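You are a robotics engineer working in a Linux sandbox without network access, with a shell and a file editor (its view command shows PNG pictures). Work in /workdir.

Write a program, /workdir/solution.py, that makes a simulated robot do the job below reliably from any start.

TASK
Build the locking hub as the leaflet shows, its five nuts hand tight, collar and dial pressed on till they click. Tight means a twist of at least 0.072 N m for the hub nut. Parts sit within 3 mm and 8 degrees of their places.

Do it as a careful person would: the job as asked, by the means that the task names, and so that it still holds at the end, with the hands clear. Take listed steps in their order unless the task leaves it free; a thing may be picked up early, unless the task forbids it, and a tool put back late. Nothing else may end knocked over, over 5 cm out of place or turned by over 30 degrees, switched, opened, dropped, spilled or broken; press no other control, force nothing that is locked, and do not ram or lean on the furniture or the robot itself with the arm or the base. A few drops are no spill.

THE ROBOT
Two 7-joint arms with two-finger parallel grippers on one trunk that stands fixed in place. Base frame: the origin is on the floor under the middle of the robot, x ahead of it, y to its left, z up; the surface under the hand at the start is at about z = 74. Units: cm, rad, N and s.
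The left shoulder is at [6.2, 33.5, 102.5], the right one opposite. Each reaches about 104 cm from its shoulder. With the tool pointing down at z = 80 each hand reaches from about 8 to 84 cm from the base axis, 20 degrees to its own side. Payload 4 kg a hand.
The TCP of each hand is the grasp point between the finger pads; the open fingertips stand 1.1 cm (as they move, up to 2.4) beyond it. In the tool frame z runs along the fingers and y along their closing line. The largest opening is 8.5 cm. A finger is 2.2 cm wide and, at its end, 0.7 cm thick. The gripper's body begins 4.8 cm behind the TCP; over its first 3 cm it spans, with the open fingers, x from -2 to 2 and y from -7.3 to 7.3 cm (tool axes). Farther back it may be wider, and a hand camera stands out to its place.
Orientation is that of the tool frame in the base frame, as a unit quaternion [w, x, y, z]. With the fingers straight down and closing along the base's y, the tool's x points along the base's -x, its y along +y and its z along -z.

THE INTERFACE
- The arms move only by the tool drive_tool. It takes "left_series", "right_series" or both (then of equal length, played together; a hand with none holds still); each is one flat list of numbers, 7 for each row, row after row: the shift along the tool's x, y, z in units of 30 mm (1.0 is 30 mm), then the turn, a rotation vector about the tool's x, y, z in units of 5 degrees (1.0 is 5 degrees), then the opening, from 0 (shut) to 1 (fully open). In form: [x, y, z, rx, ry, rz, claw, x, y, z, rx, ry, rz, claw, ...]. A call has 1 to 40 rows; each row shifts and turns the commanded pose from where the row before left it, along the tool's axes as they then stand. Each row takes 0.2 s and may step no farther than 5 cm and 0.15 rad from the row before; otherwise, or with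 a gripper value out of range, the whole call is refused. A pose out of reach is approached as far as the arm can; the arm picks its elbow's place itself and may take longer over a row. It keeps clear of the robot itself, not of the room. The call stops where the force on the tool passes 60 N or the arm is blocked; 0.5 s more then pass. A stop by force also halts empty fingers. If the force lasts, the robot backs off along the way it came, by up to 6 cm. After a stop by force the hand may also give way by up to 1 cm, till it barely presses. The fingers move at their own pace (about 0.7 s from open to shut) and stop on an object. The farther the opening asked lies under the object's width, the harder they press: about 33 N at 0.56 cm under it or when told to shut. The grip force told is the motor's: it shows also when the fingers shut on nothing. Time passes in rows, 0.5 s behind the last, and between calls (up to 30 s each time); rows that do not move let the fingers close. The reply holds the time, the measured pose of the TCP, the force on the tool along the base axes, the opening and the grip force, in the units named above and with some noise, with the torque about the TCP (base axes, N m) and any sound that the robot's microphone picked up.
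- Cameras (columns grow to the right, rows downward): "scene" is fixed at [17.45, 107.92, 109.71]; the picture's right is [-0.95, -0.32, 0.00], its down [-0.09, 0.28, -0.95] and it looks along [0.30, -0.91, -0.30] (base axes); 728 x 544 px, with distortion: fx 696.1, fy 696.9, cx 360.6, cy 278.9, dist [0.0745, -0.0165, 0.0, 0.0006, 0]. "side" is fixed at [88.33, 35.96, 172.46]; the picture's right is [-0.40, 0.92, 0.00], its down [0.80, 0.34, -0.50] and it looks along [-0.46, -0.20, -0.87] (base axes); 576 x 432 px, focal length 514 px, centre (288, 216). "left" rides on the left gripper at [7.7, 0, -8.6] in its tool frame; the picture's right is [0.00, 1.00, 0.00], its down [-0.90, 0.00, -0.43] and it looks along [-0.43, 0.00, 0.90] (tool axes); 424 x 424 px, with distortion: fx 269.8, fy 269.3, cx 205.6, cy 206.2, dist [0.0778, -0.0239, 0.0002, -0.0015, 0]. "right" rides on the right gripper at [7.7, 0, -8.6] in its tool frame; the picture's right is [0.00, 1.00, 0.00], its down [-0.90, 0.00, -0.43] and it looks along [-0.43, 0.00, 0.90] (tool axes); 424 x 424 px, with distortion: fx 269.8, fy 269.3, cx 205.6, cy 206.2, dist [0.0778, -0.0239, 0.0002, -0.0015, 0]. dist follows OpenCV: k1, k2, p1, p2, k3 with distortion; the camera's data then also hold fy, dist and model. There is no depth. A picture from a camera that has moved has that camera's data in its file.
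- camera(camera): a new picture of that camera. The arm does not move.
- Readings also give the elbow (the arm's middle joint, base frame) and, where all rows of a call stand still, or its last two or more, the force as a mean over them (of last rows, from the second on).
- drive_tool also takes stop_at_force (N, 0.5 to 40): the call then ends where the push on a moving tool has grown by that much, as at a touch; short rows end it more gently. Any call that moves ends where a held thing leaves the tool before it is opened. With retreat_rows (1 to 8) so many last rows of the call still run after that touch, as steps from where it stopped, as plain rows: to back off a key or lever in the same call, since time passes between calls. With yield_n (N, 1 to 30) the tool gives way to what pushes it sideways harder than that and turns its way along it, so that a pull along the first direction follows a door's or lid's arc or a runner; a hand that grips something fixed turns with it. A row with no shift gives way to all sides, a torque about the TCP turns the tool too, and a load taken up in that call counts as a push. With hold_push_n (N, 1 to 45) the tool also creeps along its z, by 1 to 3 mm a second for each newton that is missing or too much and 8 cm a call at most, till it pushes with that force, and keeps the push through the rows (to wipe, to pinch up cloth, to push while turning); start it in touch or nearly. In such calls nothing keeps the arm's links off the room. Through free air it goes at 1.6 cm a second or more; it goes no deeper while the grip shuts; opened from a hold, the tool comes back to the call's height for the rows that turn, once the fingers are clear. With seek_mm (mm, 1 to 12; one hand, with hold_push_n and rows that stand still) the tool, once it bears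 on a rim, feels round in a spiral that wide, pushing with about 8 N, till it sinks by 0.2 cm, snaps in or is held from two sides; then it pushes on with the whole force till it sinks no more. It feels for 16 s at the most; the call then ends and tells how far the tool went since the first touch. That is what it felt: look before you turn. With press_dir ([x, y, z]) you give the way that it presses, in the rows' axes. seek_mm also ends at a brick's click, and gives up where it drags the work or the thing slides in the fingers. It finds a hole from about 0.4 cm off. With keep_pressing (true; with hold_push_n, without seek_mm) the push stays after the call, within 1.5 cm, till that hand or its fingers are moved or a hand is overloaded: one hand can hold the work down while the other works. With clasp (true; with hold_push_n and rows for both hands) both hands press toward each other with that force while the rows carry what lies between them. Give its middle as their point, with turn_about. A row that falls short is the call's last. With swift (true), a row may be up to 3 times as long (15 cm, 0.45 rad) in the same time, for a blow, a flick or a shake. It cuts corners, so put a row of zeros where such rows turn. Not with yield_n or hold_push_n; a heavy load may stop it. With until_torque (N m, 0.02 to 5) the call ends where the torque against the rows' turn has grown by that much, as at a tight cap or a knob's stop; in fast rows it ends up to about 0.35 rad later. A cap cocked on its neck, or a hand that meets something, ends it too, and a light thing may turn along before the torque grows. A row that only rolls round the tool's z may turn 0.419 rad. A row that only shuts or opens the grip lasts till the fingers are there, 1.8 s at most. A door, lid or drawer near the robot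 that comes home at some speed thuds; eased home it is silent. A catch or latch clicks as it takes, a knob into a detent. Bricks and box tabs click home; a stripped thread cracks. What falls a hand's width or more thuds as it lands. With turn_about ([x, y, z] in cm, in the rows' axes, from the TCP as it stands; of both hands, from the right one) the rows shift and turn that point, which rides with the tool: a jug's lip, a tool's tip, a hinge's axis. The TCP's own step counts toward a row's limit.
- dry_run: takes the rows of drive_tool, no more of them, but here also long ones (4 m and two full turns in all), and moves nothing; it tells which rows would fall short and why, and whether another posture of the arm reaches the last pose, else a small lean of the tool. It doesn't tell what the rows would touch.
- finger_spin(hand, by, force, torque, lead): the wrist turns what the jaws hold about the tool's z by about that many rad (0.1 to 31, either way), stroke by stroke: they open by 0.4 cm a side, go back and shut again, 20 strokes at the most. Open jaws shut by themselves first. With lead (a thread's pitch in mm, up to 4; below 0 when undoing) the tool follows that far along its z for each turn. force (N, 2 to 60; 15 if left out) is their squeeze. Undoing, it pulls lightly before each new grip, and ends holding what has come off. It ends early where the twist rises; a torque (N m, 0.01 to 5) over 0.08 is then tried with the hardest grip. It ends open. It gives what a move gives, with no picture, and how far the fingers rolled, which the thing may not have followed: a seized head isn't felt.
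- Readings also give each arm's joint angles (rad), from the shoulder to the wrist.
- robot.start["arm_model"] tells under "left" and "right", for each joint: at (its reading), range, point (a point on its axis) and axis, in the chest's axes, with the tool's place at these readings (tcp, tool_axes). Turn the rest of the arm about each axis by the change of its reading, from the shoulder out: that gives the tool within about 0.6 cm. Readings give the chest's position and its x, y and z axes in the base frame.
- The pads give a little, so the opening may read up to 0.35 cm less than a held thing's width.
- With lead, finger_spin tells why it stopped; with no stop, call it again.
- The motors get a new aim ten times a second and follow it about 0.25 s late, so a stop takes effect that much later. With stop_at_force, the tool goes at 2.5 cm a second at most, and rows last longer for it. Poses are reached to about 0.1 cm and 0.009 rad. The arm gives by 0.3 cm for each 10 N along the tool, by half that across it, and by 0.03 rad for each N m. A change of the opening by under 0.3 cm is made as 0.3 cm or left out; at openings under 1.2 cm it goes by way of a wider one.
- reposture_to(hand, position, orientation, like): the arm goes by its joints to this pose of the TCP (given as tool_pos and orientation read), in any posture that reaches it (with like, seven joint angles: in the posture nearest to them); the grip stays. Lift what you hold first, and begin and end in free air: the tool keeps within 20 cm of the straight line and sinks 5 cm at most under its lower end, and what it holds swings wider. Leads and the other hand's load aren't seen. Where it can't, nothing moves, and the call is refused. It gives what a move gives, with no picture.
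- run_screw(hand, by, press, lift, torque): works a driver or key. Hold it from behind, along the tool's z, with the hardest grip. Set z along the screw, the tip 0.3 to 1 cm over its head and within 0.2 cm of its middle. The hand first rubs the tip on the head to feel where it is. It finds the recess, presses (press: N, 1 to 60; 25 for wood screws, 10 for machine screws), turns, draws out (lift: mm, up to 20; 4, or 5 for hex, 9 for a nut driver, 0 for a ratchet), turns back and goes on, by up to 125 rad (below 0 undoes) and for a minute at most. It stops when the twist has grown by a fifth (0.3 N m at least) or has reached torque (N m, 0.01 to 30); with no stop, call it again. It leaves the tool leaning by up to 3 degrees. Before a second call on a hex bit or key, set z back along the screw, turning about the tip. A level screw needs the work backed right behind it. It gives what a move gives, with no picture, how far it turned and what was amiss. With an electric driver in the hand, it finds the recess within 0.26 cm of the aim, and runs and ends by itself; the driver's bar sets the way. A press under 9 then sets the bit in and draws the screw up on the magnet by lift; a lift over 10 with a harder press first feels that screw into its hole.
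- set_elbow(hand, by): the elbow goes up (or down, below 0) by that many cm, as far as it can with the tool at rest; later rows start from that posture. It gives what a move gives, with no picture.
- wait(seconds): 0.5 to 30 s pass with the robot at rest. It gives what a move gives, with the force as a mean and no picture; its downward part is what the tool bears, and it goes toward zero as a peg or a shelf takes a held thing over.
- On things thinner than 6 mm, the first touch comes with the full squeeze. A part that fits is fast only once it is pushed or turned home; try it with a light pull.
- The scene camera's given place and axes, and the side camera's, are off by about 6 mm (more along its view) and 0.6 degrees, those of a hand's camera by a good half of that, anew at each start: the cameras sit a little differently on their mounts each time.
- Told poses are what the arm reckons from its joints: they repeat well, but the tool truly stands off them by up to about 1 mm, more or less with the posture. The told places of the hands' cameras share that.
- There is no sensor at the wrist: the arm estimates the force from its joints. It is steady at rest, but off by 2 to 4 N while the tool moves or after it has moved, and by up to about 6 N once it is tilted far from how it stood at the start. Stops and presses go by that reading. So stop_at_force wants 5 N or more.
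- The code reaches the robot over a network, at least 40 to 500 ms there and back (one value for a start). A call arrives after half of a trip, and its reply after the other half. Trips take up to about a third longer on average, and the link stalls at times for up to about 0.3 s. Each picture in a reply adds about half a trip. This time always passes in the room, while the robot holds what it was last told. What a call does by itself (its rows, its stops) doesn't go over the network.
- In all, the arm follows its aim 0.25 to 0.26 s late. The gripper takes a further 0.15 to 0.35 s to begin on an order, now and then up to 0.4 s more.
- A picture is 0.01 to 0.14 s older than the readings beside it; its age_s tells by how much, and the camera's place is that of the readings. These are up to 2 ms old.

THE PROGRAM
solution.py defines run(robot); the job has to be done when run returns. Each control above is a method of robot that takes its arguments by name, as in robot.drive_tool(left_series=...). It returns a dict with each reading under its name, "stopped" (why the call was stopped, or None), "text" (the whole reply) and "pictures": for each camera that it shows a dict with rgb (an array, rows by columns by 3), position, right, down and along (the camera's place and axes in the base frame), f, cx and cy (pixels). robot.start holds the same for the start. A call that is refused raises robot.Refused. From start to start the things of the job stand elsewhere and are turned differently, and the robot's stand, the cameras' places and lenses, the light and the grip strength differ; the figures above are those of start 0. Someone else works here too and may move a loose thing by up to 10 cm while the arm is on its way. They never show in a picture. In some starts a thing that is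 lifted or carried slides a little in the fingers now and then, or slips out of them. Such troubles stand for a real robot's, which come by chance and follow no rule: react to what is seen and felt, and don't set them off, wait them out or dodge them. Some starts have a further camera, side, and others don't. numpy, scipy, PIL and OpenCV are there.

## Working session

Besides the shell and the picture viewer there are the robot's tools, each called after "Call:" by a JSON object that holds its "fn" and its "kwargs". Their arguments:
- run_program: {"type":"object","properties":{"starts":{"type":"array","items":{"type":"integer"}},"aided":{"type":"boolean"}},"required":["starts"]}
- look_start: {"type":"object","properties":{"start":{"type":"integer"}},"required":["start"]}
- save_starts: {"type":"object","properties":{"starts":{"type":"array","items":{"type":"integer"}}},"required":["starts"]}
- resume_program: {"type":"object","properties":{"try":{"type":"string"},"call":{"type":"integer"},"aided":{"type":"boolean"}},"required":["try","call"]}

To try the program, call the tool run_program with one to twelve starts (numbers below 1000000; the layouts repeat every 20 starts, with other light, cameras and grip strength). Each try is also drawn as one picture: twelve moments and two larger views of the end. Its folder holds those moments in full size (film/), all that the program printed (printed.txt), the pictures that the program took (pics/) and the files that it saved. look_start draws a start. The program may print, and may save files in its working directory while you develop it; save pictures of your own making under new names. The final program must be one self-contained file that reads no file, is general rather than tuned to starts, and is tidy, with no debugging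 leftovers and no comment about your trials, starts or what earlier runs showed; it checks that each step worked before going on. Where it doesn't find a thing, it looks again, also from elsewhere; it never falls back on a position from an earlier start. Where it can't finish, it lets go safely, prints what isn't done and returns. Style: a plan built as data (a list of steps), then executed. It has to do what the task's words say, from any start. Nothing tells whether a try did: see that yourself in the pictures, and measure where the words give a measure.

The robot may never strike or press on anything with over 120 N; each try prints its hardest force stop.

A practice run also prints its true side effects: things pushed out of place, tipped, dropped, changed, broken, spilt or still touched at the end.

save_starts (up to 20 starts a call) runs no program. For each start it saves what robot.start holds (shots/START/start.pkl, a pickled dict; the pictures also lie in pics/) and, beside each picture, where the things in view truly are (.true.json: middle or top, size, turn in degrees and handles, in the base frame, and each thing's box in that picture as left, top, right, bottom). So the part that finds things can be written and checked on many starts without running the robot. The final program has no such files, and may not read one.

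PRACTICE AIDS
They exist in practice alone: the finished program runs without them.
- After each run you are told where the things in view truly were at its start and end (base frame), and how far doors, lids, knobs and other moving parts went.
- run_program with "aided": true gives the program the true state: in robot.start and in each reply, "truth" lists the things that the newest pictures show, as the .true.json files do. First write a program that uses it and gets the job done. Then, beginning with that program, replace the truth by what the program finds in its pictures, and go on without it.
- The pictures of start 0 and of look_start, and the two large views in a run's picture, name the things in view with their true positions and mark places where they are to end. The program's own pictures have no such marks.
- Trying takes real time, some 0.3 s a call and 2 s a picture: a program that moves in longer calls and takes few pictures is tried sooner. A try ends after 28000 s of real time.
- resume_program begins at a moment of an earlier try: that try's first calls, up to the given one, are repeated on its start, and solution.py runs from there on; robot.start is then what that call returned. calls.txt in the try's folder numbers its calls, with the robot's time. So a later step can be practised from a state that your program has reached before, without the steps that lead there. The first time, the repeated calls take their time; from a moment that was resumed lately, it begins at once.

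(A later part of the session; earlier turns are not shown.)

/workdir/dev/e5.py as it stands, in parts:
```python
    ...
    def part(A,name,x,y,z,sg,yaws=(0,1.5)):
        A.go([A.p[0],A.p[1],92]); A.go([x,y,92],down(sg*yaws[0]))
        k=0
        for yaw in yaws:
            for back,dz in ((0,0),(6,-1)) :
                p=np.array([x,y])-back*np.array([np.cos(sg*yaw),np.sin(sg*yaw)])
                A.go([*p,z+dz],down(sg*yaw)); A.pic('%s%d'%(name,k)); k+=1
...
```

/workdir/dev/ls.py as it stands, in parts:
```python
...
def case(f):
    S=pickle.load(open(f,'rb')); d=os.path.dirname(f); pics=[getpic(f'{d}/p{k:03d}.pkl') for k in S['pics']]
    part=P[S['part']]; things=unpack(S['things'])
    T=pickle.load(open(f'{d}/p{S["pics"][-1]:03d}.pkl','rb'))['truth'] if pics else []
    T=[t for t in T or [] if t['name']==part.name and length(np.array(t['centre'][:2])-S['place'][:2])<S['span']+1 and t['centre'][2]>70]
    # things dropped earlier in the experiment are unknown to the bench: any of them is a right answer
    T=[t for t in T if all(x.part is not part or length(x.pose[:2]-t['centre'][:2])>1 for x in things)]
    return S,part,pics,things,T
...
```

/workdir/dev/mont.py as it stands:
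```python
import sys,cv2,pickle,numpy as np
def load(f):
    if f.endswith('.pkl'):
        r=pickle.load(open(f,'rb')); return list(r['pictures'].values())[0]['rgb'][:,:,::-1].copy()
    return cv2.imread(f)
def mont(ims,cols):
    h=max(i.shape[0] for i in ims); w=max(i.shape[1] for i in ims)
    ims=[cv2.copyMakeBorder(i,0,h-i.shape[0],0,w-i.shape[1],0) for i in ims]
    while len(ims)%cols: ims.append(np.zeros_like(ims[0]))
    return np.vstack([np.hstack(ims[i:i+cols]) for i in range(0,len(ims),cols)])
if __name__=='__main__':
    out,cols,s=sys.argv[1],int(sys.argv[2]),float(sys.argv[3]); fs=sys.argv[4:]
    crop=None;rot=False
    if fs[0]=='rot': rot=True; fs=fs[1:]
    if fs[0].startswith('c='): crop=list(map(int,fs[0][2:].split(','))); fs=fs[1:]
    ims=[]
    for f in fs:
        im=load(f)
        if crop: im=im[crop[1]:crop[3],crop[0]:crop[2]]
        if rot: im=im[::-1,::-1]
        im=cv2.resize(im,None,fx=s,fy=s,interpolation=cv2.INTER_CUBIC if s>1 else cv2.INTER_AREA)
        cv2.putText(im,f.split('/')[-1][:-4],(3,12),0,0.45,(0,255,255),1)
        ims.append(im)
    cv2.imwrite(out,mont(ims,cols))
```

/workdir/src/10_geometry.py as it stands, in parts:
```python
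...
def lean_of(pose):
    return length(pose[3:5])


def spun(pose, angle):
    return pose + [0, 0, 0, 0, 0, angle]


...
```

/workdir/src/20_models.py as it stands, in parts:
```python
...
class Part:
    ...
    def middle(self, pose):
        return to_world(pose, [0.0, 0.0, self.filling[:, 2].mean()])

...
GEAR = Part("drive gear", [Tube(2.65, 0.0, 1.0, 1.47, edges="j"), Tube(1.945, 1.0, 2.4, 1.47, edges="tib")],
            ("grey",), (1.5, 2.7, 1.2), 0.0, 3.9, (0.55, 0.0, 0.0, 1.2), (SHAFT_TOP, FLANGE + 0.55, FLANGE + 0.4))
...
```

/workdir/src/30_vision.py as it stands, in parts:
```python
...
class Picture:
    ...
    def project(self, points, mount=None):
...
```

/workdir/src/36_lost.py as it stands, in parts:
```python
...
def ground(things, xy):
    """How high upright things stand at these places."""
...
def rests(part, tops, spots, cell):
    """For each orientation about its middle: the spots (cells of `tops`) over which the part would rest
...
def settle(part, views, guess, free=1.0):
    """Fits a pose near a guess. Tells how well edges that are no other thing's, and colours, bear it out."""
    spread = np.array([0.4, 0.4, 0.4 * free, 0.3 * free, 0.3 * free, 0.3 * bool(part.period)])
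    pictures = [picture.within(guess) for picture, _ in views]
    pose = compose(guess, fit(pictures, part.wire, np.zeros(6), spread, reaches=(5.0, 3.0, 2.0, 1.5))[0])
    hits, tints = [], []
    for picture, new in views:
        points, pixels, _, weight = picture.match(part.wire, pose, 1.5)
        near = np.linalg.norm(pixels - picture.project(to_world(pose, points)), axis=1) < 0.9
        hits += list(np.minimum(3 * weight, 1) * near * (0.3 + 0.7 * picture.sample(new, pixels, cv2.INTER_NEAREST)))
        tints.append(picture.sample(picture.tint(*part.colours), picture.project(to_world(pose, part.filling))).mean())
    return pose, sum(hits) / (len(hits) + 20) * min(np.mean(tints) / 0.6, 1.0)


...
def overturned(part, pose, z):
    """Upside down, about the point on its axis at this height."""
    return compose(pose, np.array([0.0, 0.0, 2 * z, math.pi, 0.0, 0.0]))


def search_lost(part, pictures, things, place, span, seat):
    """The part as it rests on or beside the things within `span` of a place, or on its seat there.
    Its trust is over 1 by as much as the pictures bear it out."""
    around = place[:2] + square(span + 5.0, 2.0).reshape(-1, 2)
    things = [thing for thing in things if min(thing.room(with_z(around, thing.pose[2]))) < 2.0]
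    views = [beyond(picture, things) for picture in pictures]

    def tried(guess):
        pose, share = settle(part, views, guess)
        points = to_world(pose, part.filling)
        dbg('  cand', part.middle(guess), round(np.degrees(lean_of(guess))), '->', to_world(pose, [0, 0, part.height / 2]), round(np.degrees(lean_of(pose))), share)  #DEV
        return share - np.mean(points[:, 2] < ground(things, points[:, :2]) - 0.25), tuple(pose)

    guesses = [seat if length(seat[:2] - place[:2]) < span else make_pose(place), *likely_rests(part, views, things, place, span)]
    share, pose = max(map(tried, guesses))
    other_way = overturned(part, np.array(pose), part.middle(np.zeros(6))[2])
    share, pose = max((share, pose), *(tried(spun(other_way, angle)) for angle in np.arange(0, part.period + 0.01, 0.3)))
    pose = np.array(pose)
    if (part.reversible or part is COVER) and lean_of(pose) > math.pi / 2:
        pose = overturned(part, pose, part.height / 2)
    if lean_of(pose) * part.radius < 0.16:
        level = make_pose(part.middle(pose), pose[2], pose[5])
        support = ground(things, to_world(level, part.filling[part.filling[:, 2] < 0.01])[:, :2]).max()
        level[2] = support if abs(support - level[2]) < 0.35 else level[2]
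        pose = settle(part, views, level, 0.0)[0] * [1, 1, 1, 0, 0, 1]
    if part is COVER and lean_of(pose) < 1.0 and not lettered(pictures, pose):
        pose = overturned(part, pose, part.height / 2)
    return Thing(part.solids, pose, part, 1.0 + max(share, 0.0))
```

```bash
cd /workdir && cat dev/hooks.py dev/x3.py dev/chaos.txt dev/ev.py dev/ls.py dev/tr.py dev/build.py; ls runs | tail -20
```

```text
import pickle as _pickle, os as _os
_TRUTH=[None]; _N=[0]; _CALLS=[0]; _T=[0.0]
np.set_printoptions(suppress=True,linewidth=250,precision=3,legacy='1.25')
_LOG=open('motion.txt','a')
def log(h,options):
    r=h.reply; _CALLS[0]+=1; _T[0]=r['t']
    print('c%d t%.1f'%(_CALLS[0],r['t']),h.name[0],'pose',h.pose,'err',h.pose-getattr(h,'goal',h.pose),'gap',h.gap,'F',r.get(h.name+'_wrist_force'),r.get(h.name+'_grip_force'),'q',r[h.name+'_joint angles'],options,'|',said(r),file=_LOG,flush=True)
def keep(h,reply):
    _CALLS[0]+=1
    shot=dict(reply['pictures'][h.name]); T=_TRUTH[0]=reply.get('truth')
    _pickle.dump(dict(pictures={h.name:shot},hand=h.name,pose=h.pose.copy(),gap=h.gap,mount=h.mount.copy(),t=h.reply['t'],truth=T,hub=h.hub,part=h.part and h.part.name,held=h.held,call=_CALLS[0]),open('p%03d.pkl'%_N[0],'wb'))
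    print('c%d   pic'%_CALLS[0],_N[0],file=_LOG,flush=True); _N[0]+=1
    if T and h.part:
        for t in T:
            if t['name']==h.part.name and length(np.array(t['centre'])-h.pose[:3])<8:
                print('# true in hand',to_local(h.pose,np.array(t['centre']))-[0,0,h.part.height/2],'tilt',t.get('tilt'),'yaw',round(wrap(np.radians(t['yaw'])-h.pose[5]),3),file=_LOG,flush=True)
def dbg(*a):
    print('# [%d]'%(_N[0]-1),*[np.round(x,3) if isinstance(x,(np.ndarray,float,np.floating)) else str(x).replace('array','').replace('  ',' ') for x in a],file=_LOG,flush=True)
def said(r): return ' '.join(l for l in r['text'].split('\n') if not l.startswith(('left_','right_','left j','right j','chest','t:','truth')))[:300]
def stamp(job,step,trouble=None):
    print('## call',_CALLS[0],'t',_T[0],step.title,'TROUBLE %s'%trouble if trouble else '',file=_LOG,flush=True)
    if not trouble:
        idx=lambda st:PLAN.index(st)
        b=job.bench
        S=dict(step=idx(step),calls=_CALLS[0],surveys=job.surveys,hand=job.hands.index(job.hand),hands=[(h.mount,h.hub,None,h.opening) for h in job.hands],
               bench=b and dict(hub=b.hub.pose,built=[idx(s) for s in b.built],others=[(t.part and t.part.name,t.pose,t.trust,t.post,None if t.part else 'rack' if t.solids is RACK else t.solids[0].corners[0,1]) for t in b.others],posts=list(b.posts),bare=np.packbits(b.bare)))
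        _pickle.dump(S,open('state%04d.pkl'%_CALLS[0],'wb'))
def resume(job,left):
    f='/workdir/dev/resume.txt'
    if job.hands[0].robot.start['t']<1 or not _os.path.exists(f): return left
    S=_pickle.load(open(open(f).read().strip(),'rb')); _CALLS[0]=S['calls']; job.surveys=S['surveys']; job.hand=job.hands[S['hand']]
    for h,(m,hub,aim,o) in zip(job.hands,S['hands']): h.mount,h.hub,h.opening=m,hub,o
    B=S['bench']; b=job.bench=Bench(B['hub']); P={p.name:p for p in STOCK}
    for k in B['built']: b.build(PLAN[k])
    for n,pose,tr,post,x in B['others']:
        t=Thing(P[n].solids,pose,P[n],tr,post) if n else Thing(RACK,pose) if isinstance(x,str) else Thing(leaflet_stand(x),pose)
        if not n and not isinstance(x,str): b.leaflet=t
        if isinstance(x,str): b.rack=t
        b.others.append(t)
    b.posts={k:v for k,v in b.posts.items() if k in B['posts']}; b.bare=np.unpackbits(B['bare'])[:GRID[...,0].size].reshape(GRID.shape[:2])>0
    return PLAN[S['step']:]

def pack_things(things): return [(t.part and t.part.name,t.pose,None if t.part else 'rack' if t.solids is RACK else ('hub',[(type(s).__name__,s.__dict__) for s in t.solids])) for t in things]
def note_search(step,hand,pictures,things,place,span,pose,share):
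    T=[t for t in _TRUTH[0] or [] if t['name']==step.part.name]; c=to_world(pose,[0,0,step.part.height/2]); _S=1
    t=min(T,key=lambda t:length(t['centre']-c),default=None)
    dbg('search',step.part.name,np.array(place),span,'found',c,'tilt',round(np.degrees(lean_of(pose))),share,'true',t and (t['centre'],t['tilt']))
    _pickle.dump(dict(part=step.part.name,site=step.site,pics=list(range(_N[0]-len(pictures),_N[0])),things=pack_things(things),place=place,span=span,pose=pose,share=share,hub=hand.hub),open('s%03d.pkl'%_N[0],'wb'))
_CH=dict(arm=False,done=set(),rng=None,steps=range(1,7),p=0.8,last=7)
exec(open('/workdir/dev/chaos.txt').read())
_drive=Hand.drive; _offer=Job.offer; _run=run
def drive(self,rows,**o):
    if _CH['arm'] and self.part and not o and len(rows)>=4 and length(np.array(rows)[:,:2].sum(0))>0.5:
        _CH['arm']=False; k=_CH['rng'].integers(0,len(rows)-1); n=len(rows)
        rows=[list(r) for r in rows[:k+3]]
        for r in rows[k:]: r[6]=min(1,(self.width+2)/8.5)
        _drive(self,rows); _drive(self,[[0]*7]); dbg('CHAOS',self.part.name,k,n,self.pose[:3]-self.hub[:3]); return "the held thing left the tool"
    return _drive(self,rows,**o)
def offer(self,hand,step,*a):
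    k=PLAN.index(step)
    _CH['arm']=k in _CH['steps'] and k not in _CH['done'] and _CH['rng'].random()<_CH['p']; _CH['done'].add(k)
    try: return _offer(self,hand,step,*a)
    finally: _CH['arm']=False
Hand.drive=drive; Job.offer=offer
def run(robot):
    _CH['rng']=np.random.default_rng(int(robot.start['pictures']['scene']['rgb'].astype(int).sum())%100000)
    if 'keep' in _CH: PLAN[:]=[PLAN[k] for k in _CH['keep']]
    _run(robot)
_CH.update(keep=range(7),steps=range(1,7),p=0.8)
import sys,re,glob
for d in sorted(sum([glob.glob(f'/workdir/runs/{a}*') for a in sys.argv[1:] if a[0]!='-'],[])):
    print('==',d.split('/')[-1])
    for l in open(d+'/motion.txt'):
        l=re.sub(r'\s+',' ',l).replace('[ ','[').replace(' ]',']')
        l=re.sub(r'(\d\.\d)\d+(?=[ \],])',lambda m:m[0] if float(m[0])<1 and False else m[0][:len(m[1])+1],l)
        if 'TROUBLE' in l: print(' T',re.sub(r'## call (\d+) t [\d.]+ (\w+ \w+).* TROUBLE',r'c\1 \2:',l)[:130]) if 'left the f' not in l or '-a' in sys.argv else 0
        elif 'CHAOS' in l: print(l[2:].replace('CHAOS','DROP'))
        elif ' search ' in l:
            m=re.match(r'# (\[\d+\]) search \w+ (\w+) (\[.*?\]) ([\d.]+) found (\[.*?\]) tilt (\d+) ([-\d.]+) true (.*)',l)
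            if float(m[7])>.25 or '-a' in sys.argv: print('  ',m[1],'span',m[4],m[5],m[6],'sh',m[7],m[8])
        elif ' grasp ' in l and 'True' in l: print('  ',l[2:].replace('grasp ','g ').replace('True ',''))
import sys,time
from load import *
P={p.name:p for p in STOCK}; P['dial']=DIAL
def unpack(T):
    out=[]
    for n,pose,x in T:
        if n: out.append(Thing(P[n].solids,pose,P[n]))
        elif x=='rack': out.append(Thing(RACK,pose))
        else:
            sol=[]
            for k,d in x[1]:
                o=object.__new__(globals()[k]); o.__dict__.update(d); sol.append(o)
            out.append(Thing(sol,pose))
    return out
def case(f):
    S=pickle.load(open(f,'rb')); d=os.path.dirname(f); pics=[getpic(f'{d}/p{k:03d}.pkl') for k in S['pics']]
    part=P[S['part']]; things=unpack(S['things'])
    T=pickle.load(open(f'{d}/p{S["pics"][-1]:03d}.pkl','rb'))['truth'] if pics else []
    T=[t for t in T or [] if t['name']==part.name and length(np.array(t['centre'][:2])-S['place'][:2])<S['span']+1 and t['centre'][2]>70]
    # things dropped earlier in the experiment are unknown to the bench: any of them is a right answer
    T=[t for t in T if all(x.part is not part or length(x.pose[:2]-t['centre'][:2])>1 for x in things)]
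    return S,part,pics,things,T
if __name__=='__main__':
    V='-v' in sys.argv; ims=[]
    fs=[f for a in sys.argv[1:] if a[0]!='-' for f in sorted(glob.glob('/workdir/runs/'+a+'.pkl')) if 'state' not in f]
    for f in fs:
        S,part,pics,things,T=case(f)
        if not pics or ('-w' in sys.argv and S['span']<8) or ('-c' in sys.argv and S['span']>8): continue
        t0=time.time(); seat=compose(S['hub'],raised(S['site'],part.heights[2]))
        th=search_lost(part,pics,things,np.array(S['place']),S['span'],seat); pose,share=th.pose,th.trust-1
        c=to_world(pose,[0,0,part.height/2]); t=min(T,key=lambda t:length(c-t['centre']),default=None)
        err=length(c-t['centre']) if t else -1
        print(f[-14:-4],part.name[-6:],S['span'],'%.2f'%share,np.round(c-S['hub'][:3],1),round(np.degrees(lean_of(pose))),'| true',*((np.round(t['centre']-S['hub'][:3],1),t['tilt']) if t else ()),'err %.2f'%err,'BAD' if err>0.35 else '','%.0fs'%(time.time()-t0),flush=True)
        if '-d' in sys.argv:
            for p in pics:
                im=draw(p,[(part.wire,pose)],4 if part.radius<2 else 2); cc=(p.project(np.array(t['centre']) if t and '-t' in sys.argv else c))*(4 if part.radius<2 else 2)
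                ims.append(cv2.getRectSubPix(im,(300,300),(float(cc[0]),float(cc[1]))))
    if ims: cv2.imwrite('a.png',mont(ims,4))
import sys,re
def short(l):
    l=re.sub(r'\s+',' ',l.strip()).replace('[ ','[').replace(' ]',']')
    l=l.replace("the force on the tool changed by as much as was asked; the commanded pose now lies on the row's line, as far along as the tool got",'touch').replace("; the commanded pose is now the measured one",'').replace("(1 is at the shoulder)",'').replace("out of reach, approached as far as the arm can",'OOR')
    if '-q' not in sys.argv: l=re.sub(r' q \[[^\]]*\]','',l)
    return l[:260]
if __name__=='__main__':
    L=open(f'/workdir/runs/{sys.argv[1]}/motion.txt').read().splitlines(); n=int(sys.argv[2]); which=[int(a) for a in sys.argv[3:] if a.isdigit()]
    T=[k for k,l in enumerate(L) if 'TROUBLE' in l]
    for j,k in enumerate(T):
        if which and j not in which: continue
        print('-----',sys.argv[1],j)
        for l in [l for l in L[:k+1] if ' pic ' not in l and '] ? ' not in l][-n-1:]: print(short(l))
import sys,glob
final='--final' in sys.argv
extra=[a for a in sys.argv[1:] if not a.startswith('--')]
fs=sorted(glob.glob('/workdir/src/[0-9]*.py'))
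s=''.join(open(f).read() for f in fs)
if final: s=''.join(l for l in s.splitlines(True) if not l.rstrip().endswith('#DEV'))
else: s+='\n'+open('/workdir/dev/hooks.py').read()+''.join('\n'+open('/workdir/dev/'+e).read() for e in extra)
open('/workdir/solution.py','w').write(s.rstrip()+'\n')
compile(s,'solution.py','exec'); print(len(s.splitlines()),'lines')
016_start77
016_start78
016_start79
016_start80
017_start75
018_start81
018_start82
018_start83
019_start84
019_start85
019_start86
019_start87
019_start88
019_start89
020_start90
020_start91
020_start92
020_start93
020_start94
020_start95
```

```bash
cd /workdir && python dev/ev.py 020 | head -150
```

```text
== 020_start90
[20] DROP thrust washer 21 24 [-0.05 0.52 15.02] 
   [30] span 13.0 [44.02 5.81 79.33] 25 sh 0.64 ([44.1, 5.9, 79.3], 25) 
   [34] span 2.0 [44.03 5.87 79.31] 25 sh 0.68 ([44.1, 5.9, 79.3], 25) 
   [34] g left [44.3 5.07 81.05 0.42 0.14 1.89] 2.59 5.2 
 T c92 thrust washer: the fingers shut to 1.8 cm, which does not fit the thrust washer 
   [44] span 13.0 [44.82 6.70 79.4] 0 sh 0.74 ([44.9, 6.8, 79.4], 0) 
   [48] span 2.0 [44.86 6.76 79.4] 0 sh 0.73 ([44.9, 6.8, 79.4], 0) 
   [49] g left [45.42 5.85 81.12 0.21 0.13 2.13] 3.39 5.2 
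   [54] span 4.1 [40.58 50.43 74.2] 0 sh 0.80 ([40.6, 50.5, 74.2], 0) 
[69] DROP clutch ring 0 23 [-5.98 23.85 6.7] 
   [79] span 4.7 [32.97 39.23 74.7] 0 sh 0.69 ([33.0, 39.3, 74.7], 0) 
[88] DROP retaining collar 4 16 [-8.09 14.97 13.64] 
   [98] span 3.4 [32.95 28.35 74.4] 0 sh 0.86 ([33.0, 28.4, 74.4], 0) 
[107] DROP hub body 3 8 [-3.72 2.53 16.35] 
   [117] span 13.0 [44.16 16.02 81.58] 47 sh 0.66 ([44.2, 16.2, 81.5], 46) 
   [121] span 2.0 [44.14 16.01 81.44] 45 sh 0.71 ([44.2, 16.2, 81.5], 46) 
   [121] g left [48.66 15.98 82.55 -0.85 0.28 1.25] 1.45 2.18 
   [125] span 6.9 [45.05 57.97 75.7] 0 sh 0.78 ([45.0, 58.0, 75.7], 0) 
[134] DROP hub cover 12 26 [3.49 12.69 14.82] 
   [144] span 6.88 [51.10 26.67 74.6] 0 sh 0.79 ([51.1, 26.8, 74.6], 0) 
== 020_start91
[20] DROP thrust washer 1 22 [5.19 -21.14 6.9] 
   [34] span 11.0 [47.59 -23.25 77.10] 26 sh 0.64 ([47.5, -23.2, 77.1], 27) 
   [38] span 2.0 [47.55 -23.25 77.11] 26 sh 0.66 ([47.5, -23.2, 77.1], 27) 
   [38] g right [47.55 -23.25 78.51 -0. 0. -1.64] 0.46 5.2 
   [42] span 4.1 [49.40 -37.99 74.2] 0 sh 0.81 ([49.4, -38.0, 74.2], 0) 
[51] DROP drive gear 10 27 [-0.41 19.34 8.07] 
   [61] span 5.5 [34.8 29.62 75.16] 179 sh 0.74 None 
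   [61] g left [34.82 29.02 76.75 0.45 0.01 1.60] 5.39 5.3 
 T c199 drive gear: the drive gear is not where it was set down 
   [75] span 5.25 [62.91 26.96 75.22] 180 sh 0.73 None 
   [75] g left [62.82 26.36 76.81 0.44 -0.06 1.42] 5.37 5.3 
 T c243 drive gear: the left hand fell short 
 T c244 drive gear: the left hand fell short 
 T c245 drive gear: the left hand fell short 
== 020_start92
[20] DROP thrust washer 3 20 [8.18 -15.23 10.55] 
   [36] span 11.0 [61.13 -15.37 75.8] 0 sh 0.81 ([61.1, -15.5, 76.0], 0) 
   [40] span 2.0 [61.08 -15.40 75.8] 0 sh 0.81 ([61.1, -15.5, 76.0], 0) 
   [41] g right [61.11 -15.45 77.73 -0. 0. -1.62] 2.09 5.2 
   [46] span 4.1 [61.58 -35.02 74.2] 0 sh 0.81 ([61.5, -35.1, 74.2], 0) 
 T c150 drive gear: the drive gear is not where it was seen 
   [63] span 4.15 [34.49 -5.24 75.18] 180 sh 0.73 ([34.4, -5.3, 75.2], 0) 
   [63] g right [34.05 -4.83 76.77 -0.30 -0.32 -0.75] 5.34 5.3 
   [67] span 4.15 [51.71 -38.96 75.09] 179 sh 0.81 ([51.7, -39.0, 75.2], 180) 
   [67] g right [51.76 -38.37 76.68 -0.44 0.04 -1.66] 5.32 5.3 
 T c213 drive gear: the right hand fell short 
   [80] span 4.15 [59.73 -34.75 75.11] 179 sh 0.81 None 
   [80] g right [60.16 -34.33 76.70 -0.31 0.32 -2.36] 5.31 5.3 
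 T c258 drive gear: the drive gear is not where it was set down 
   [94] span 4.15 [75.32 -41.17 75.21] 179 sh 0.87 ([75.2, -41.3, 75.2], 180) 
   [94] g right [75.37 -40.57 76.80 -0.44 0.03 -1.65] 5.32 5.3 
   [98] span 4.15 [70.35 -40.16 76.18] 111 sh 0.40 None 
   [98] g right [70.45 -39.90 77.55 -0.42 0.15 -1.93] 1.75 5.3 
 T c308 drive gear: the fingers met something beside the drive gear 
   [108] span 4.15 [71.30 -40.41 75.18] 179 sh 0.81 ([71.2, -40.5, 75.2], 180) 
   [108] g right [71.35 -39.81 76.77 -0.44 0.03 -1.64] 5.32 5.3 
   [112] span 4.15 [64.95 -35.22 76.84] 87 sh 0.33 ([65.7, -34.3, 75.2], 180) 
 T c352 drive gear: the drive gear is not where it was set down 
== 020_start93
[20] DROP thrust washer 2 22 [3.90 -23.20 6.84] 
   [34] span 11.0 [56.36 -19.66 77.14] 29 sh 0.67 ([56.4, -19.7, 77.1], 27) 
   [38] span 2.0 [56.36 -19.62 77.12] 26 sh 0.61 ([56.4, -19.7, 77.1], 27) 
   [38] g right [56.61 -19.08 78.52 -0. 0. -1.99] 1.36 5.2 
   [42] span 4.1 [39.08 -18.48 74.2] 0 sh 0.71 ([39.1, -18.5, 74.2], 0) 
[51] DROP drive gear 4 7 [-0.17 -0.51 16.53] 
   [61] span 4.15 [53.56 31.45 75.19] 179 sh 0.78 ([53.6, 31.5, 75.2], 180) 
   [61] g left [53.34 32.00 76.78 -0.41 -0.16 5.09] 5.30 5.3 
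   [65] span 4.15 [54.61 51.36 77.11] 99 sh 0.37 None 
 T c196 drive gear: the drive gear is not where it was set down 
   [75] span 4.15 [55.80 51.79 75.10] 179 sh 0.77 None 
   [75] g left [56.00 51.21 76.69 0.42 0.14 1.89] 5.38 5.3 
 T c240 drive gear: the drive gear is not where it was set down 
   [93] span 13.0 [59.29 5.01 78.86] 86 sh 0.26 ([68.4, 63.5, 75.2], 180) 
 T c325 drive gear: it is not in sight 
 T c392 drive gear: it is not in sight 
== 020_start94
[20] DROP thrust washer 21 24 [-0.10 0.52 15.12] 
   [30] span 13.0 [49.08 6.03 79.3] 27 sh 0.61 ([49.1, 6.0, 79.3], 27) 
   [34] span 2.0 [49.04 6.06 79.33] 26 sh 0.61 ([49.1, 6.0, 79.3], 27) 
   [34] g left [49.32 5.27 81.07 0.42 0.15 1.91] 2.55 5.2 
   [38] span 4.1 [31.55 -2.07 74.2] 0 sh 0.78 ([31.6, -2.2, 74.2], 0) 
[47] DROP drive gear 6 10 [-2.30 0.26 15.68] 
   [57] span 13.0 [46.71 20.85 79.86] 110 sh 0.27 ([35.5, 15.8, 2.3], 121) 
   [61] span 2.0 [45.72 21.06 79.67] 100 sh 0.27 ([35.5, 15.8, 2.3], 121) 
   [69] span 9.4 [45.37 19.86 80.04] 97 sh 0.42 ([35.5, 15.8, 2.3], 121) 
   [73] span 2.0 [43.94 19.02 80.05] 107 sh 0.33 ([35.5, 15.8, 2.3], 121) 
   [77] span 9.38 [58.99 56.98 77.25] 74 sh 0.26 ([35.5, 15.8, 2.3], 121) 
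   [89] span 6.57 [23.47 -21.48 76.40] 118 sh 0.38 ([35.5, 15.8, 2.3], 121) 
   [89] g right [23.76 -21.48 77.81 -0.00 0.45 -3.13] 2.09 5.3 
 T c245 drive gear: the fingers shut to 0.0 cm, which does not fit the drive gear 
   [107] span 9.4 [49.00 19.08 78.59] 123 sh 0.39 ([35.5, 15.8, 2.3], 121) 
   [123] span 6.57 [24.34 -16.90 77.56] 123 sh 0.30 ([35.5, 15.8, 2.3], 121) 
 T c323 drive gear: it is not in sight 
   [133] span 13.0 [46.77 20.83 79.92] 109 sh 0.26 ([35.5, 15.8, 2.3], 121) 
   [137] span 2.0 [46.67 21.14 79.35] 109 sh 0.28 ([35.5, 15.8, 2.3], 121) 
   [145] span 9.4 [48.80 18.89 78.23] 122 sh 0.37 ([35.5, 15.8, 2.3], 121) 
   [149] span 2.0 [47.87 19.11 78.89] 75 sh 0.26 ([35.5, 15.8, 2.3], 121) 
   [165] span 6.57 [23.98 -25.91 76.78] 123 sh 0.35 ([35.5, 15.8, 2.3], 121) 
   [165] g right [24.29 -25.91 78.22 -0.00 0.45 -3.13] 2.38 5.3 
 T c420 drive gear: the fingers shut to 0.0 cm, which does not fit the drive gear 
   [175] span 13.0 [46.68 20.64 79.30] 126 sh 0.30 ([35.5, 15.8, 2.3], 121) 
   [179] span 2.0 [45.39 20.77 79.81] 105 sh 0.33 ([35.5, 15.8, 2.3], 121) 
   [187] span 9.4 [44.25 19.97 79.91] 96 sh 0.5 ([35.5, 15.8, 2.3], 121) 
   [191] span 2.0 [44.15 19.11 80.00] 106 sh 0.37 ([35.5, 15.8, 2.3], 121) 
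   [203] span 6.57 [23.48 -24.56 76.51] 115 sh 0.37 ([35.5, 15.8, 2.3], 121) 
   [203] g left [44.14 19.44 81.48 -0. 0. 1.59] 2.36 5.3 
 T c510 drive gear: the fingers shut to 0.0 cm, which does not fit the drive gear 
== 020_start95
[20] DROP thrust washer 11 24 [6.99 -11.60 14.36] 
 T c138 thrust washer: it is not in sight 
   [76] span 3.75 [55.43 -6.96 75.55] 34 sh 0.34 ([55.4, -7.0, 75.4], 30) 
   [104] g right [55.43 -6.96 77.70 -0. 0. -1.70] 4.07 5.2 
 T c243 thrust washer: the fingers shut to 1.2 cm, which does not fit the thrust washer 
   [114] span 5.0 [57.59 -8.10 75.57] 32 sh 0.63 ([57.6, -8.0, 75.6], 36) 
   [114] g right [57.66 -7.63 77.45 -0.24 0.03 -1.71] 2.34 5.2 
   [118] span 4.1 [51.12 -33.52 74.2] 0 sh 0.73 ([51.1, -33.5, 74.2], 0) 
[127] DROP drive gear 3 11 [-9.05 2.98 15.76] 
   [137] span 4.15 [36.09 16.59 75.16] 180 sh 0.79 ([36.1, 16.6, 75.2], 0) 
   [137] g left [36.69 16.64 76.75 -0.03 0.44 3.22] 5.34 5.3 
   [141] span 4.15 [55.32 33.53 75.17] 179 sh 0.80 ([55.3, 33.5, 75.2], 180) 
   [141] g left [55.31 32.94 76.76 0.45 -0.01 1.54] 5.30 5.3 
   [145] span 4.15 [60.23 31.05 76.83] 68 sh 0.28 ([60.8, 29.9, 75.2], 180) 
 T c393 drive gear: the drive gear is not where it was set down 
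   [155] span 4.15 [60.78 29.89 75.10] 180 sh 0.83 ([60.8, 29.9, 75.2], 180) 
   [155] g left [60.73 29.29 76.69 0.44 -0.04 1.47] 5.35 5.3 
   [159] span 4.15 [58.79 35.93 76.43] 111 sh 0.31 ([59.3, 35.1, 75.2], 180) 
 T c437 drive gear: the drive gear is not where it was set down 
   [169] span 4.15 [59.32 35.06 75.10] 180 sh 0.70 ([59.3, 35.1, 75.2], 180) 
   [169] g left [59.32 34.47 76.69 0.45 0. 1.57] 5.32 5.3 
 T c480 drive gear: the left hand fell short 
 T c481 drive gear: the left hand fell short 
```

```bash
cd /workdir && cp -r src src_bak3 && python - <<'E'
import re
def sub(f,a,b,n=1):
    s=open(f).read(); assert s.count(a)>=1,(f,a); open(f,'w').write(s.replace(a,b) if n==0 else s.replace(a,b,n))
f='src/36_lost.py'
sub(f,'''    """Fits a pose near a guess. Tells how well edges that are no other thing's, and colours, bear it out."""''',
'''    """Fits a pose near a guess. Tells how well edges that are no other thing's, and colours, bear it out,
    and on how many edge points that rests."""''')
sub(f,'''    return pose, sum(hits) / (len(hits) + 20) * min(np.mean(tints) / 0.6, 1.0)''','''    return pose, sum(hits) / (len(hits) + 20) * min(np.mean(tints) / 0.6, 1.0), len(hits)''')
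sub(f,'''        pose, share = settle(part, views, guess)
''','''        pose, share, count = settle(part, views, guess)
''')
sub(f,'''round(np.degrees(lean_of(pose))), share)  #DEV
        return share - np.mean(points[:, 2] < ground(things, points[:, :2]) - 0.25), tuple(pose)
''','''round(np.degrees(lean_of(pose))), share, count) if VERBOSE else 0  #DEV
        share -= np.mean(points[:, 2] < ground(things, points[:, :2]) - 0.25)
        return (share - 0.3) * count if part is GEAR and share > 0.3 else share - 0.3, share, tuple(pose)
''')
sub(f,'''    share, pose = max(map(tried, guesses))
    other_way = overturned(part, np.array(pose), part.middle(np.zeros(6))[2])
    share, pose = max((share, pose), *(tried(spun(other_way, angle)) for angle in np.arange(0, part.period + 0.01, 0.3)))
''','''    best = max(map(tried, guesses))
    other_ways = [overturned(part, np.array(best[2]), z) for z in (part.middle(np.zeros(6))[2], part.height / 2)]
    _, share, pose = max(best, *(tried(spun(way, angle)) for way in other_ways for angle in np.arange(0, part.period + 0.01, 0.3)))
''')
s=open('dev/hooks.py').read()
if 'VERBOSE' not in s: open('dev/hooks.py','w').write('VERBOSE=False\n'+s)
E
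cat dev/load.py; python dev/build.py; grep -l . runs/0{18,19,20}_*/s[0-9]*.pkl | wc -l; python - <<'E'
import pickle,glob,collections
c=collections.defaultdict(list)
for f in sorted(glob.glob('/workdir/runs/0*/s[0-9]*.pkl')):
    c[pickle.load(open(f,'rb'))['part']].append(f[14:-4])
for k,v in c.items(): print(k,len(v))
open('/workdir/dev/gear_cases.txt','w').write(' '.join(c['drive gear']))
E
```

```text
import glob,pickle,os
for _f in sorted(glob.glob('/workdir/src/[0-9]*.py')):
    exec(compile(open(_f).read(),_f,'exec'))
np.set_printoptions(suppress=True,linewidth=170,precision=3)
import sys
def dbg(*a):
    if '-v' in sys.argv: print(*[np.round(x,3) if isinstance(x,(np.ndarray,float)) else x for x in a])
def getpic(f,mount=None):
    r=pickle.load(open(f,'rb')); h,sh=list(r['pictures'].items())[0]
    if 'pose' in r:
        p=Picture(sh,r['pose'][:3],r['gap'],r['mount'] if mount is None else mount); p.hand=r['pose']; return p
    m=np.zeros(6) if mount is None else mount
    if 'reading' in r: return Picture(sh,r['reading'][h+'_tool_pos'],r['reading'][h+'_finger_gap'],m)
    R=np.stack([sh['right'],sh['down'],sh['along']],1)@CAMERA_AXES.T
    return Picture(sh,np.array(sh['position'])-R@CAMERA_PLACE,8.5,m)
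def draw(pic,items,s=3,crop=None):
    im=cv2.resize(pic.rgb[:,:,::-1].astype(np.uint8),None,fx=s,fy=s,interpolation=cv2.INTER_CUBIC)
    allp=[]
    for (solids,pose),c in zip(items,[(0,0,255),(255,255,0),(255,0,255)]*20):
        _,px,_=pic.edges(solids,pose); allp.append(px)
        for u in (px+.5)*s-.5: im[int(round(u[1])),int(round(u[0]))]=c
        if s>3:
            for u in (px+.5)*s-.5: cv2.circle(im,(int(round(u[0])),int(round(u[1]))),1,c,-1)
    if crop=='mask':
        m=cv2.resize(pic.clear,None,fx=s,fy=s,interpolation=cv2.INTER_NEAREST); im[m==0]//=2; im[m==0,0]+=80
    elif crop:
        a=allp[0]; c=((a.min(0)+a.max(0))/2*s).astype(int) if len(a) else np.array([212,212])*s
        im=cv2.getRectSubPix(im,(crop,crop),(float(c[0]),float(c[1])))
    return im
from mont import mont
1610 lines
167Traceback (most recent call last):
  File "<stdin>", line 4, in <module>
KeyError: 'part'
```

```bash
cd /workdir/dev && python - <<'E'
import pickle,glob,collections
c=collections.defaultdict(list)
for f in sorted(glob.glob('/workdir/runs/01[89]*/s[0-9]*.pkl')+glob.glob('/workdir/runs/02*/s[0-9]*.pkl')):
    S=pickle.load(open(f,'rb'))
    if 'part' in S: c[S['part']].append((f[14:-4],S['span']))
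for k,v in c.items(): print(k,len(v))
g=[f for f,s in c['drive gear'] if not ('start94' in f and int(f[-3:])>100) and not ('start93' in f and int(f[-3:])>80)]
open('gear_a.txt','w').write(' '.join(g[::2])); open('gear_b.txt','w').write(' '.join(g[1::2])); print(len(g))
E
export OMP_NUM_THREADS=1; (python ls.py $(cat gear_a.txt) > a.out &  python ls.py $(cat gear_b.txt) > b.out; wait); sort a.out b.out
```

```text
stud spacer 10
hub nut 21
dial 3
thrust washer 47
drive gear 70
clutch ring 4
retaining collar 3
hub body 4
hub cover 5
33Traceback (most recent call last):
  File "/workdir/dev/ls.py", line 30, in <module>
    th=search_lost(part,pics,things,np.array(S['place']),S['span'],seat); pose,share=th.pose,th.trust-1
  File "/workdir/src/36_lost.py", line 138, in search_lost
    best = max(map(tried, guesses))
  File "/workdir/src/36_lost.py", line 133, in tried
    dbg('  cand', part.middle(guess), round(np.degrees(lean_of(guess))), '->', to_world(pose, [0, 0, part.height / 2]), round(np.degrees(lean_of(pose))), share, count) if VERBOSE else 0  #DEV
                                                                                                                                                                           ^^^^^^^
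NameError: name 'VERBOSE' is not defined
Traceback (most recent call last):
  File "/workdir/dev/ls.py", line 30, in <module>
    th=search_lost(part,pics,things,np.array(S['place']),S['span'],seat); pose,share=th.pose,th.trust-1
  File "/workdir/src/36_lost.py", line 138, in search_lost
    best = max(map(tried, guesses))
  File "/workdir/src/36_lost.py", line 133, in tried
    dbg('  cand', part.middle(guess), round(np.degrees(lean_of(guess))), '->', to_world(pose, [0, 0, part.height / 2]), round(np.degrees(lean_of(pose))), share, count) if VERBOSE else 0  #DEV
                                                                                                                                                                           ^^^^^^^
NameError: name 'VERBOSE' is not defined
```

```bash
cd /workdir/dev && echo "VERBOSE='-v' in sys.argv" >> load.py; export OMP_NUM_THREADS=1; (python ls.py $(cat gear_a.txt) > a.out &  python ls.py $(cat gear_b.txt) > b.out; wait); sort a.out b.out
```

```text
art83/s036 e gear 13.0 0.57 [-1.1 -2.4  7.9] 92 | true [-1.  -2.5  7.9] 90 err 0.12  11s
art83/s040 e gear 2.5 0.67 [-1.1 -2.4  7.9] 89 | true [-1.  -2.5  7.9] 90 err 0.11  5s
art91/s062 e gear 5.5 0.75 [-7.7 28.6  1.2] 179 | true err -1.00  6s
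art91/s066 e gear 4.15 0.18 [18.8 27.3  2.6] 99 | true err -1.00  3s
art91/s076 e gear 5.25 0.74 [20.4 26.   1.2] 180 | true err -1.00  4s
art92/s064 e gear 4.15 0.73 [-18.1  -6.3   1.2] 0 | true [-18.2  -6.4   1.2] 0 err 0.10  4s
art92/s068 e gear 4.15 0.81 [ -0.8 -40.1   1.1] 179 | true [ -0.8 -40.1   1.2] 180 err 0.11  4s
art92/s081 e gear 4.15 0.82 [  7.2 -35.9   1.1] 179 | true err -1.00  4s
art92/s085 e gear 4.15 0.21 [ 20.6 -42.5   2.6] 89 | true err -1.00  3s
art92/s095 e gear 4.15 0.88 [ 22.8 -42.3   1.2] 179 | true [ 22.7 -42.4   1.2] 180 err 0.18  3s
art92/s099 e gear 4.15 0.40 [ 17.9 -41.3   2.2] 111 | true err -1.00  3s
art92/s109 e gear 4.15 0.82 [ 18.8 -41.5   1.2] 179 | true [ 18.7 -41.6   1.2] 180 err 0.14  3s
art92/s113 e gear 4.15 0.34 [ 12.4 -36.3   2.8] 87 | true err -1.00  4s
art93/s062 e gear 4.15 0.56 [ 1.1 25.4  1.2] 0 | true [ 1.1 25.5  1.2] 180 err 0.05  5s
art93/s066 e gear 4.15 0.37 [ 2.1 45.3  3.1] 99 | true err -1.00  3s
art93/s076 e gear 4.15 0.59 [ 3.3 45.7  1.2] 0 | true err -1.00  4s
art93/s080 e gear 4.15 0.14 [14.1 55.8  2.6] 85 | true err -1.00  3s
art94/s058 e gear 13.0 0.27 [-0.7  9.8  5.9] 110 | true err -1.00  10s
art94/s062 e gear 2.0 0.27 [-1.7 10.   5.7] 100 | true err -1.00  4s
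art94/s066 e gear 11.0 0.03 [ -0.8 -31.1   4.5] 123 | true err -1.00  6s
art94/s070 e gear 9.4 0.42 [-2.   8.8  6. ] 97 | true err -1.00  7s
art94/s074 e gear 2.0 0.33 [-3.5  8.   6. ] 107 | true err -1.00  4s
art94/s078 e gear 9.379999999999999 0.27 [11.6 45.9  3.3] 74 | true err -1.00  6s
art94/s082 e gear 2.0 0.25 [11.9 47.1  3.4] 124 | true err -1.00  3s
art94/s086 e gear 7.2 0.00 [-12.8  36.2   1.3] 172 | true err -1.00  0s
art94/s090 e gear 6.57 0.38 [-23.9 -32.6   2.4] 118 | true err -1.00  5s
art94/s100 e gear 13.0 0.23 [ 1.9 12.1  5.7] 109 | true err -1.00  9s
art95/s138 e gear 4.15 0.74 [-11.4  10.6   1.2] 0 | true [-11.4  10.6   1.2] 0 err 0.01  6s
art95/s142 e gear 4.15 0.60 [ 7.8 27.5  1.2] 0 | true [ 7.8 27.5  1.2] 180 err 0.07  3s
art95/s146 e gear 4.15 0.29 [12.7 25.   2.8] 68 | true err -1.00  3s
art95/s156 e gear 4.15 0.60 [13.3 23.9  1.2] 0 | true [13.3 23.9  1.2] 180 err 0.02  3s
art95/s160 e gear 4.15 0.32 [11.3 29.9  2.4] 111 | true [11.8 29.1  1.2] 180 err 1.57 BAD 3s
art95/s170 e gear 4.15 0.56 [11.8 29.1  1.2] 0 | true [11.8 29.1  1.2] 180 err 0.05  3s
```

```bash
cd /workdir/dev && cat > g.py <<'E'
from ls import *
ims=[]
for f in ['020_start92/s064','020_start95/s138','020_start93/s062','020_start95/s142','020_start95/s160']:
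    S,part,pics,things,T=case('/workdir/runs/'+f+'.pkl'); c=np.array(T[0]['centre'])
    for p in pics:
        im=cv2.resize(p.rgb[:,:,::-1].astype(np.uint8),None,fx=3,fy=3,interpolation=cv2.INTER_CUBIC); cc=p.project(c)*3
        ims.append(cv2.getRectSubPix(im,(300,300),(float(cc[0]),float(cc[1]))))
cv2.imwrite('a.png',mont(ims,4))
E
python g.py
```

```text
(no output)
```

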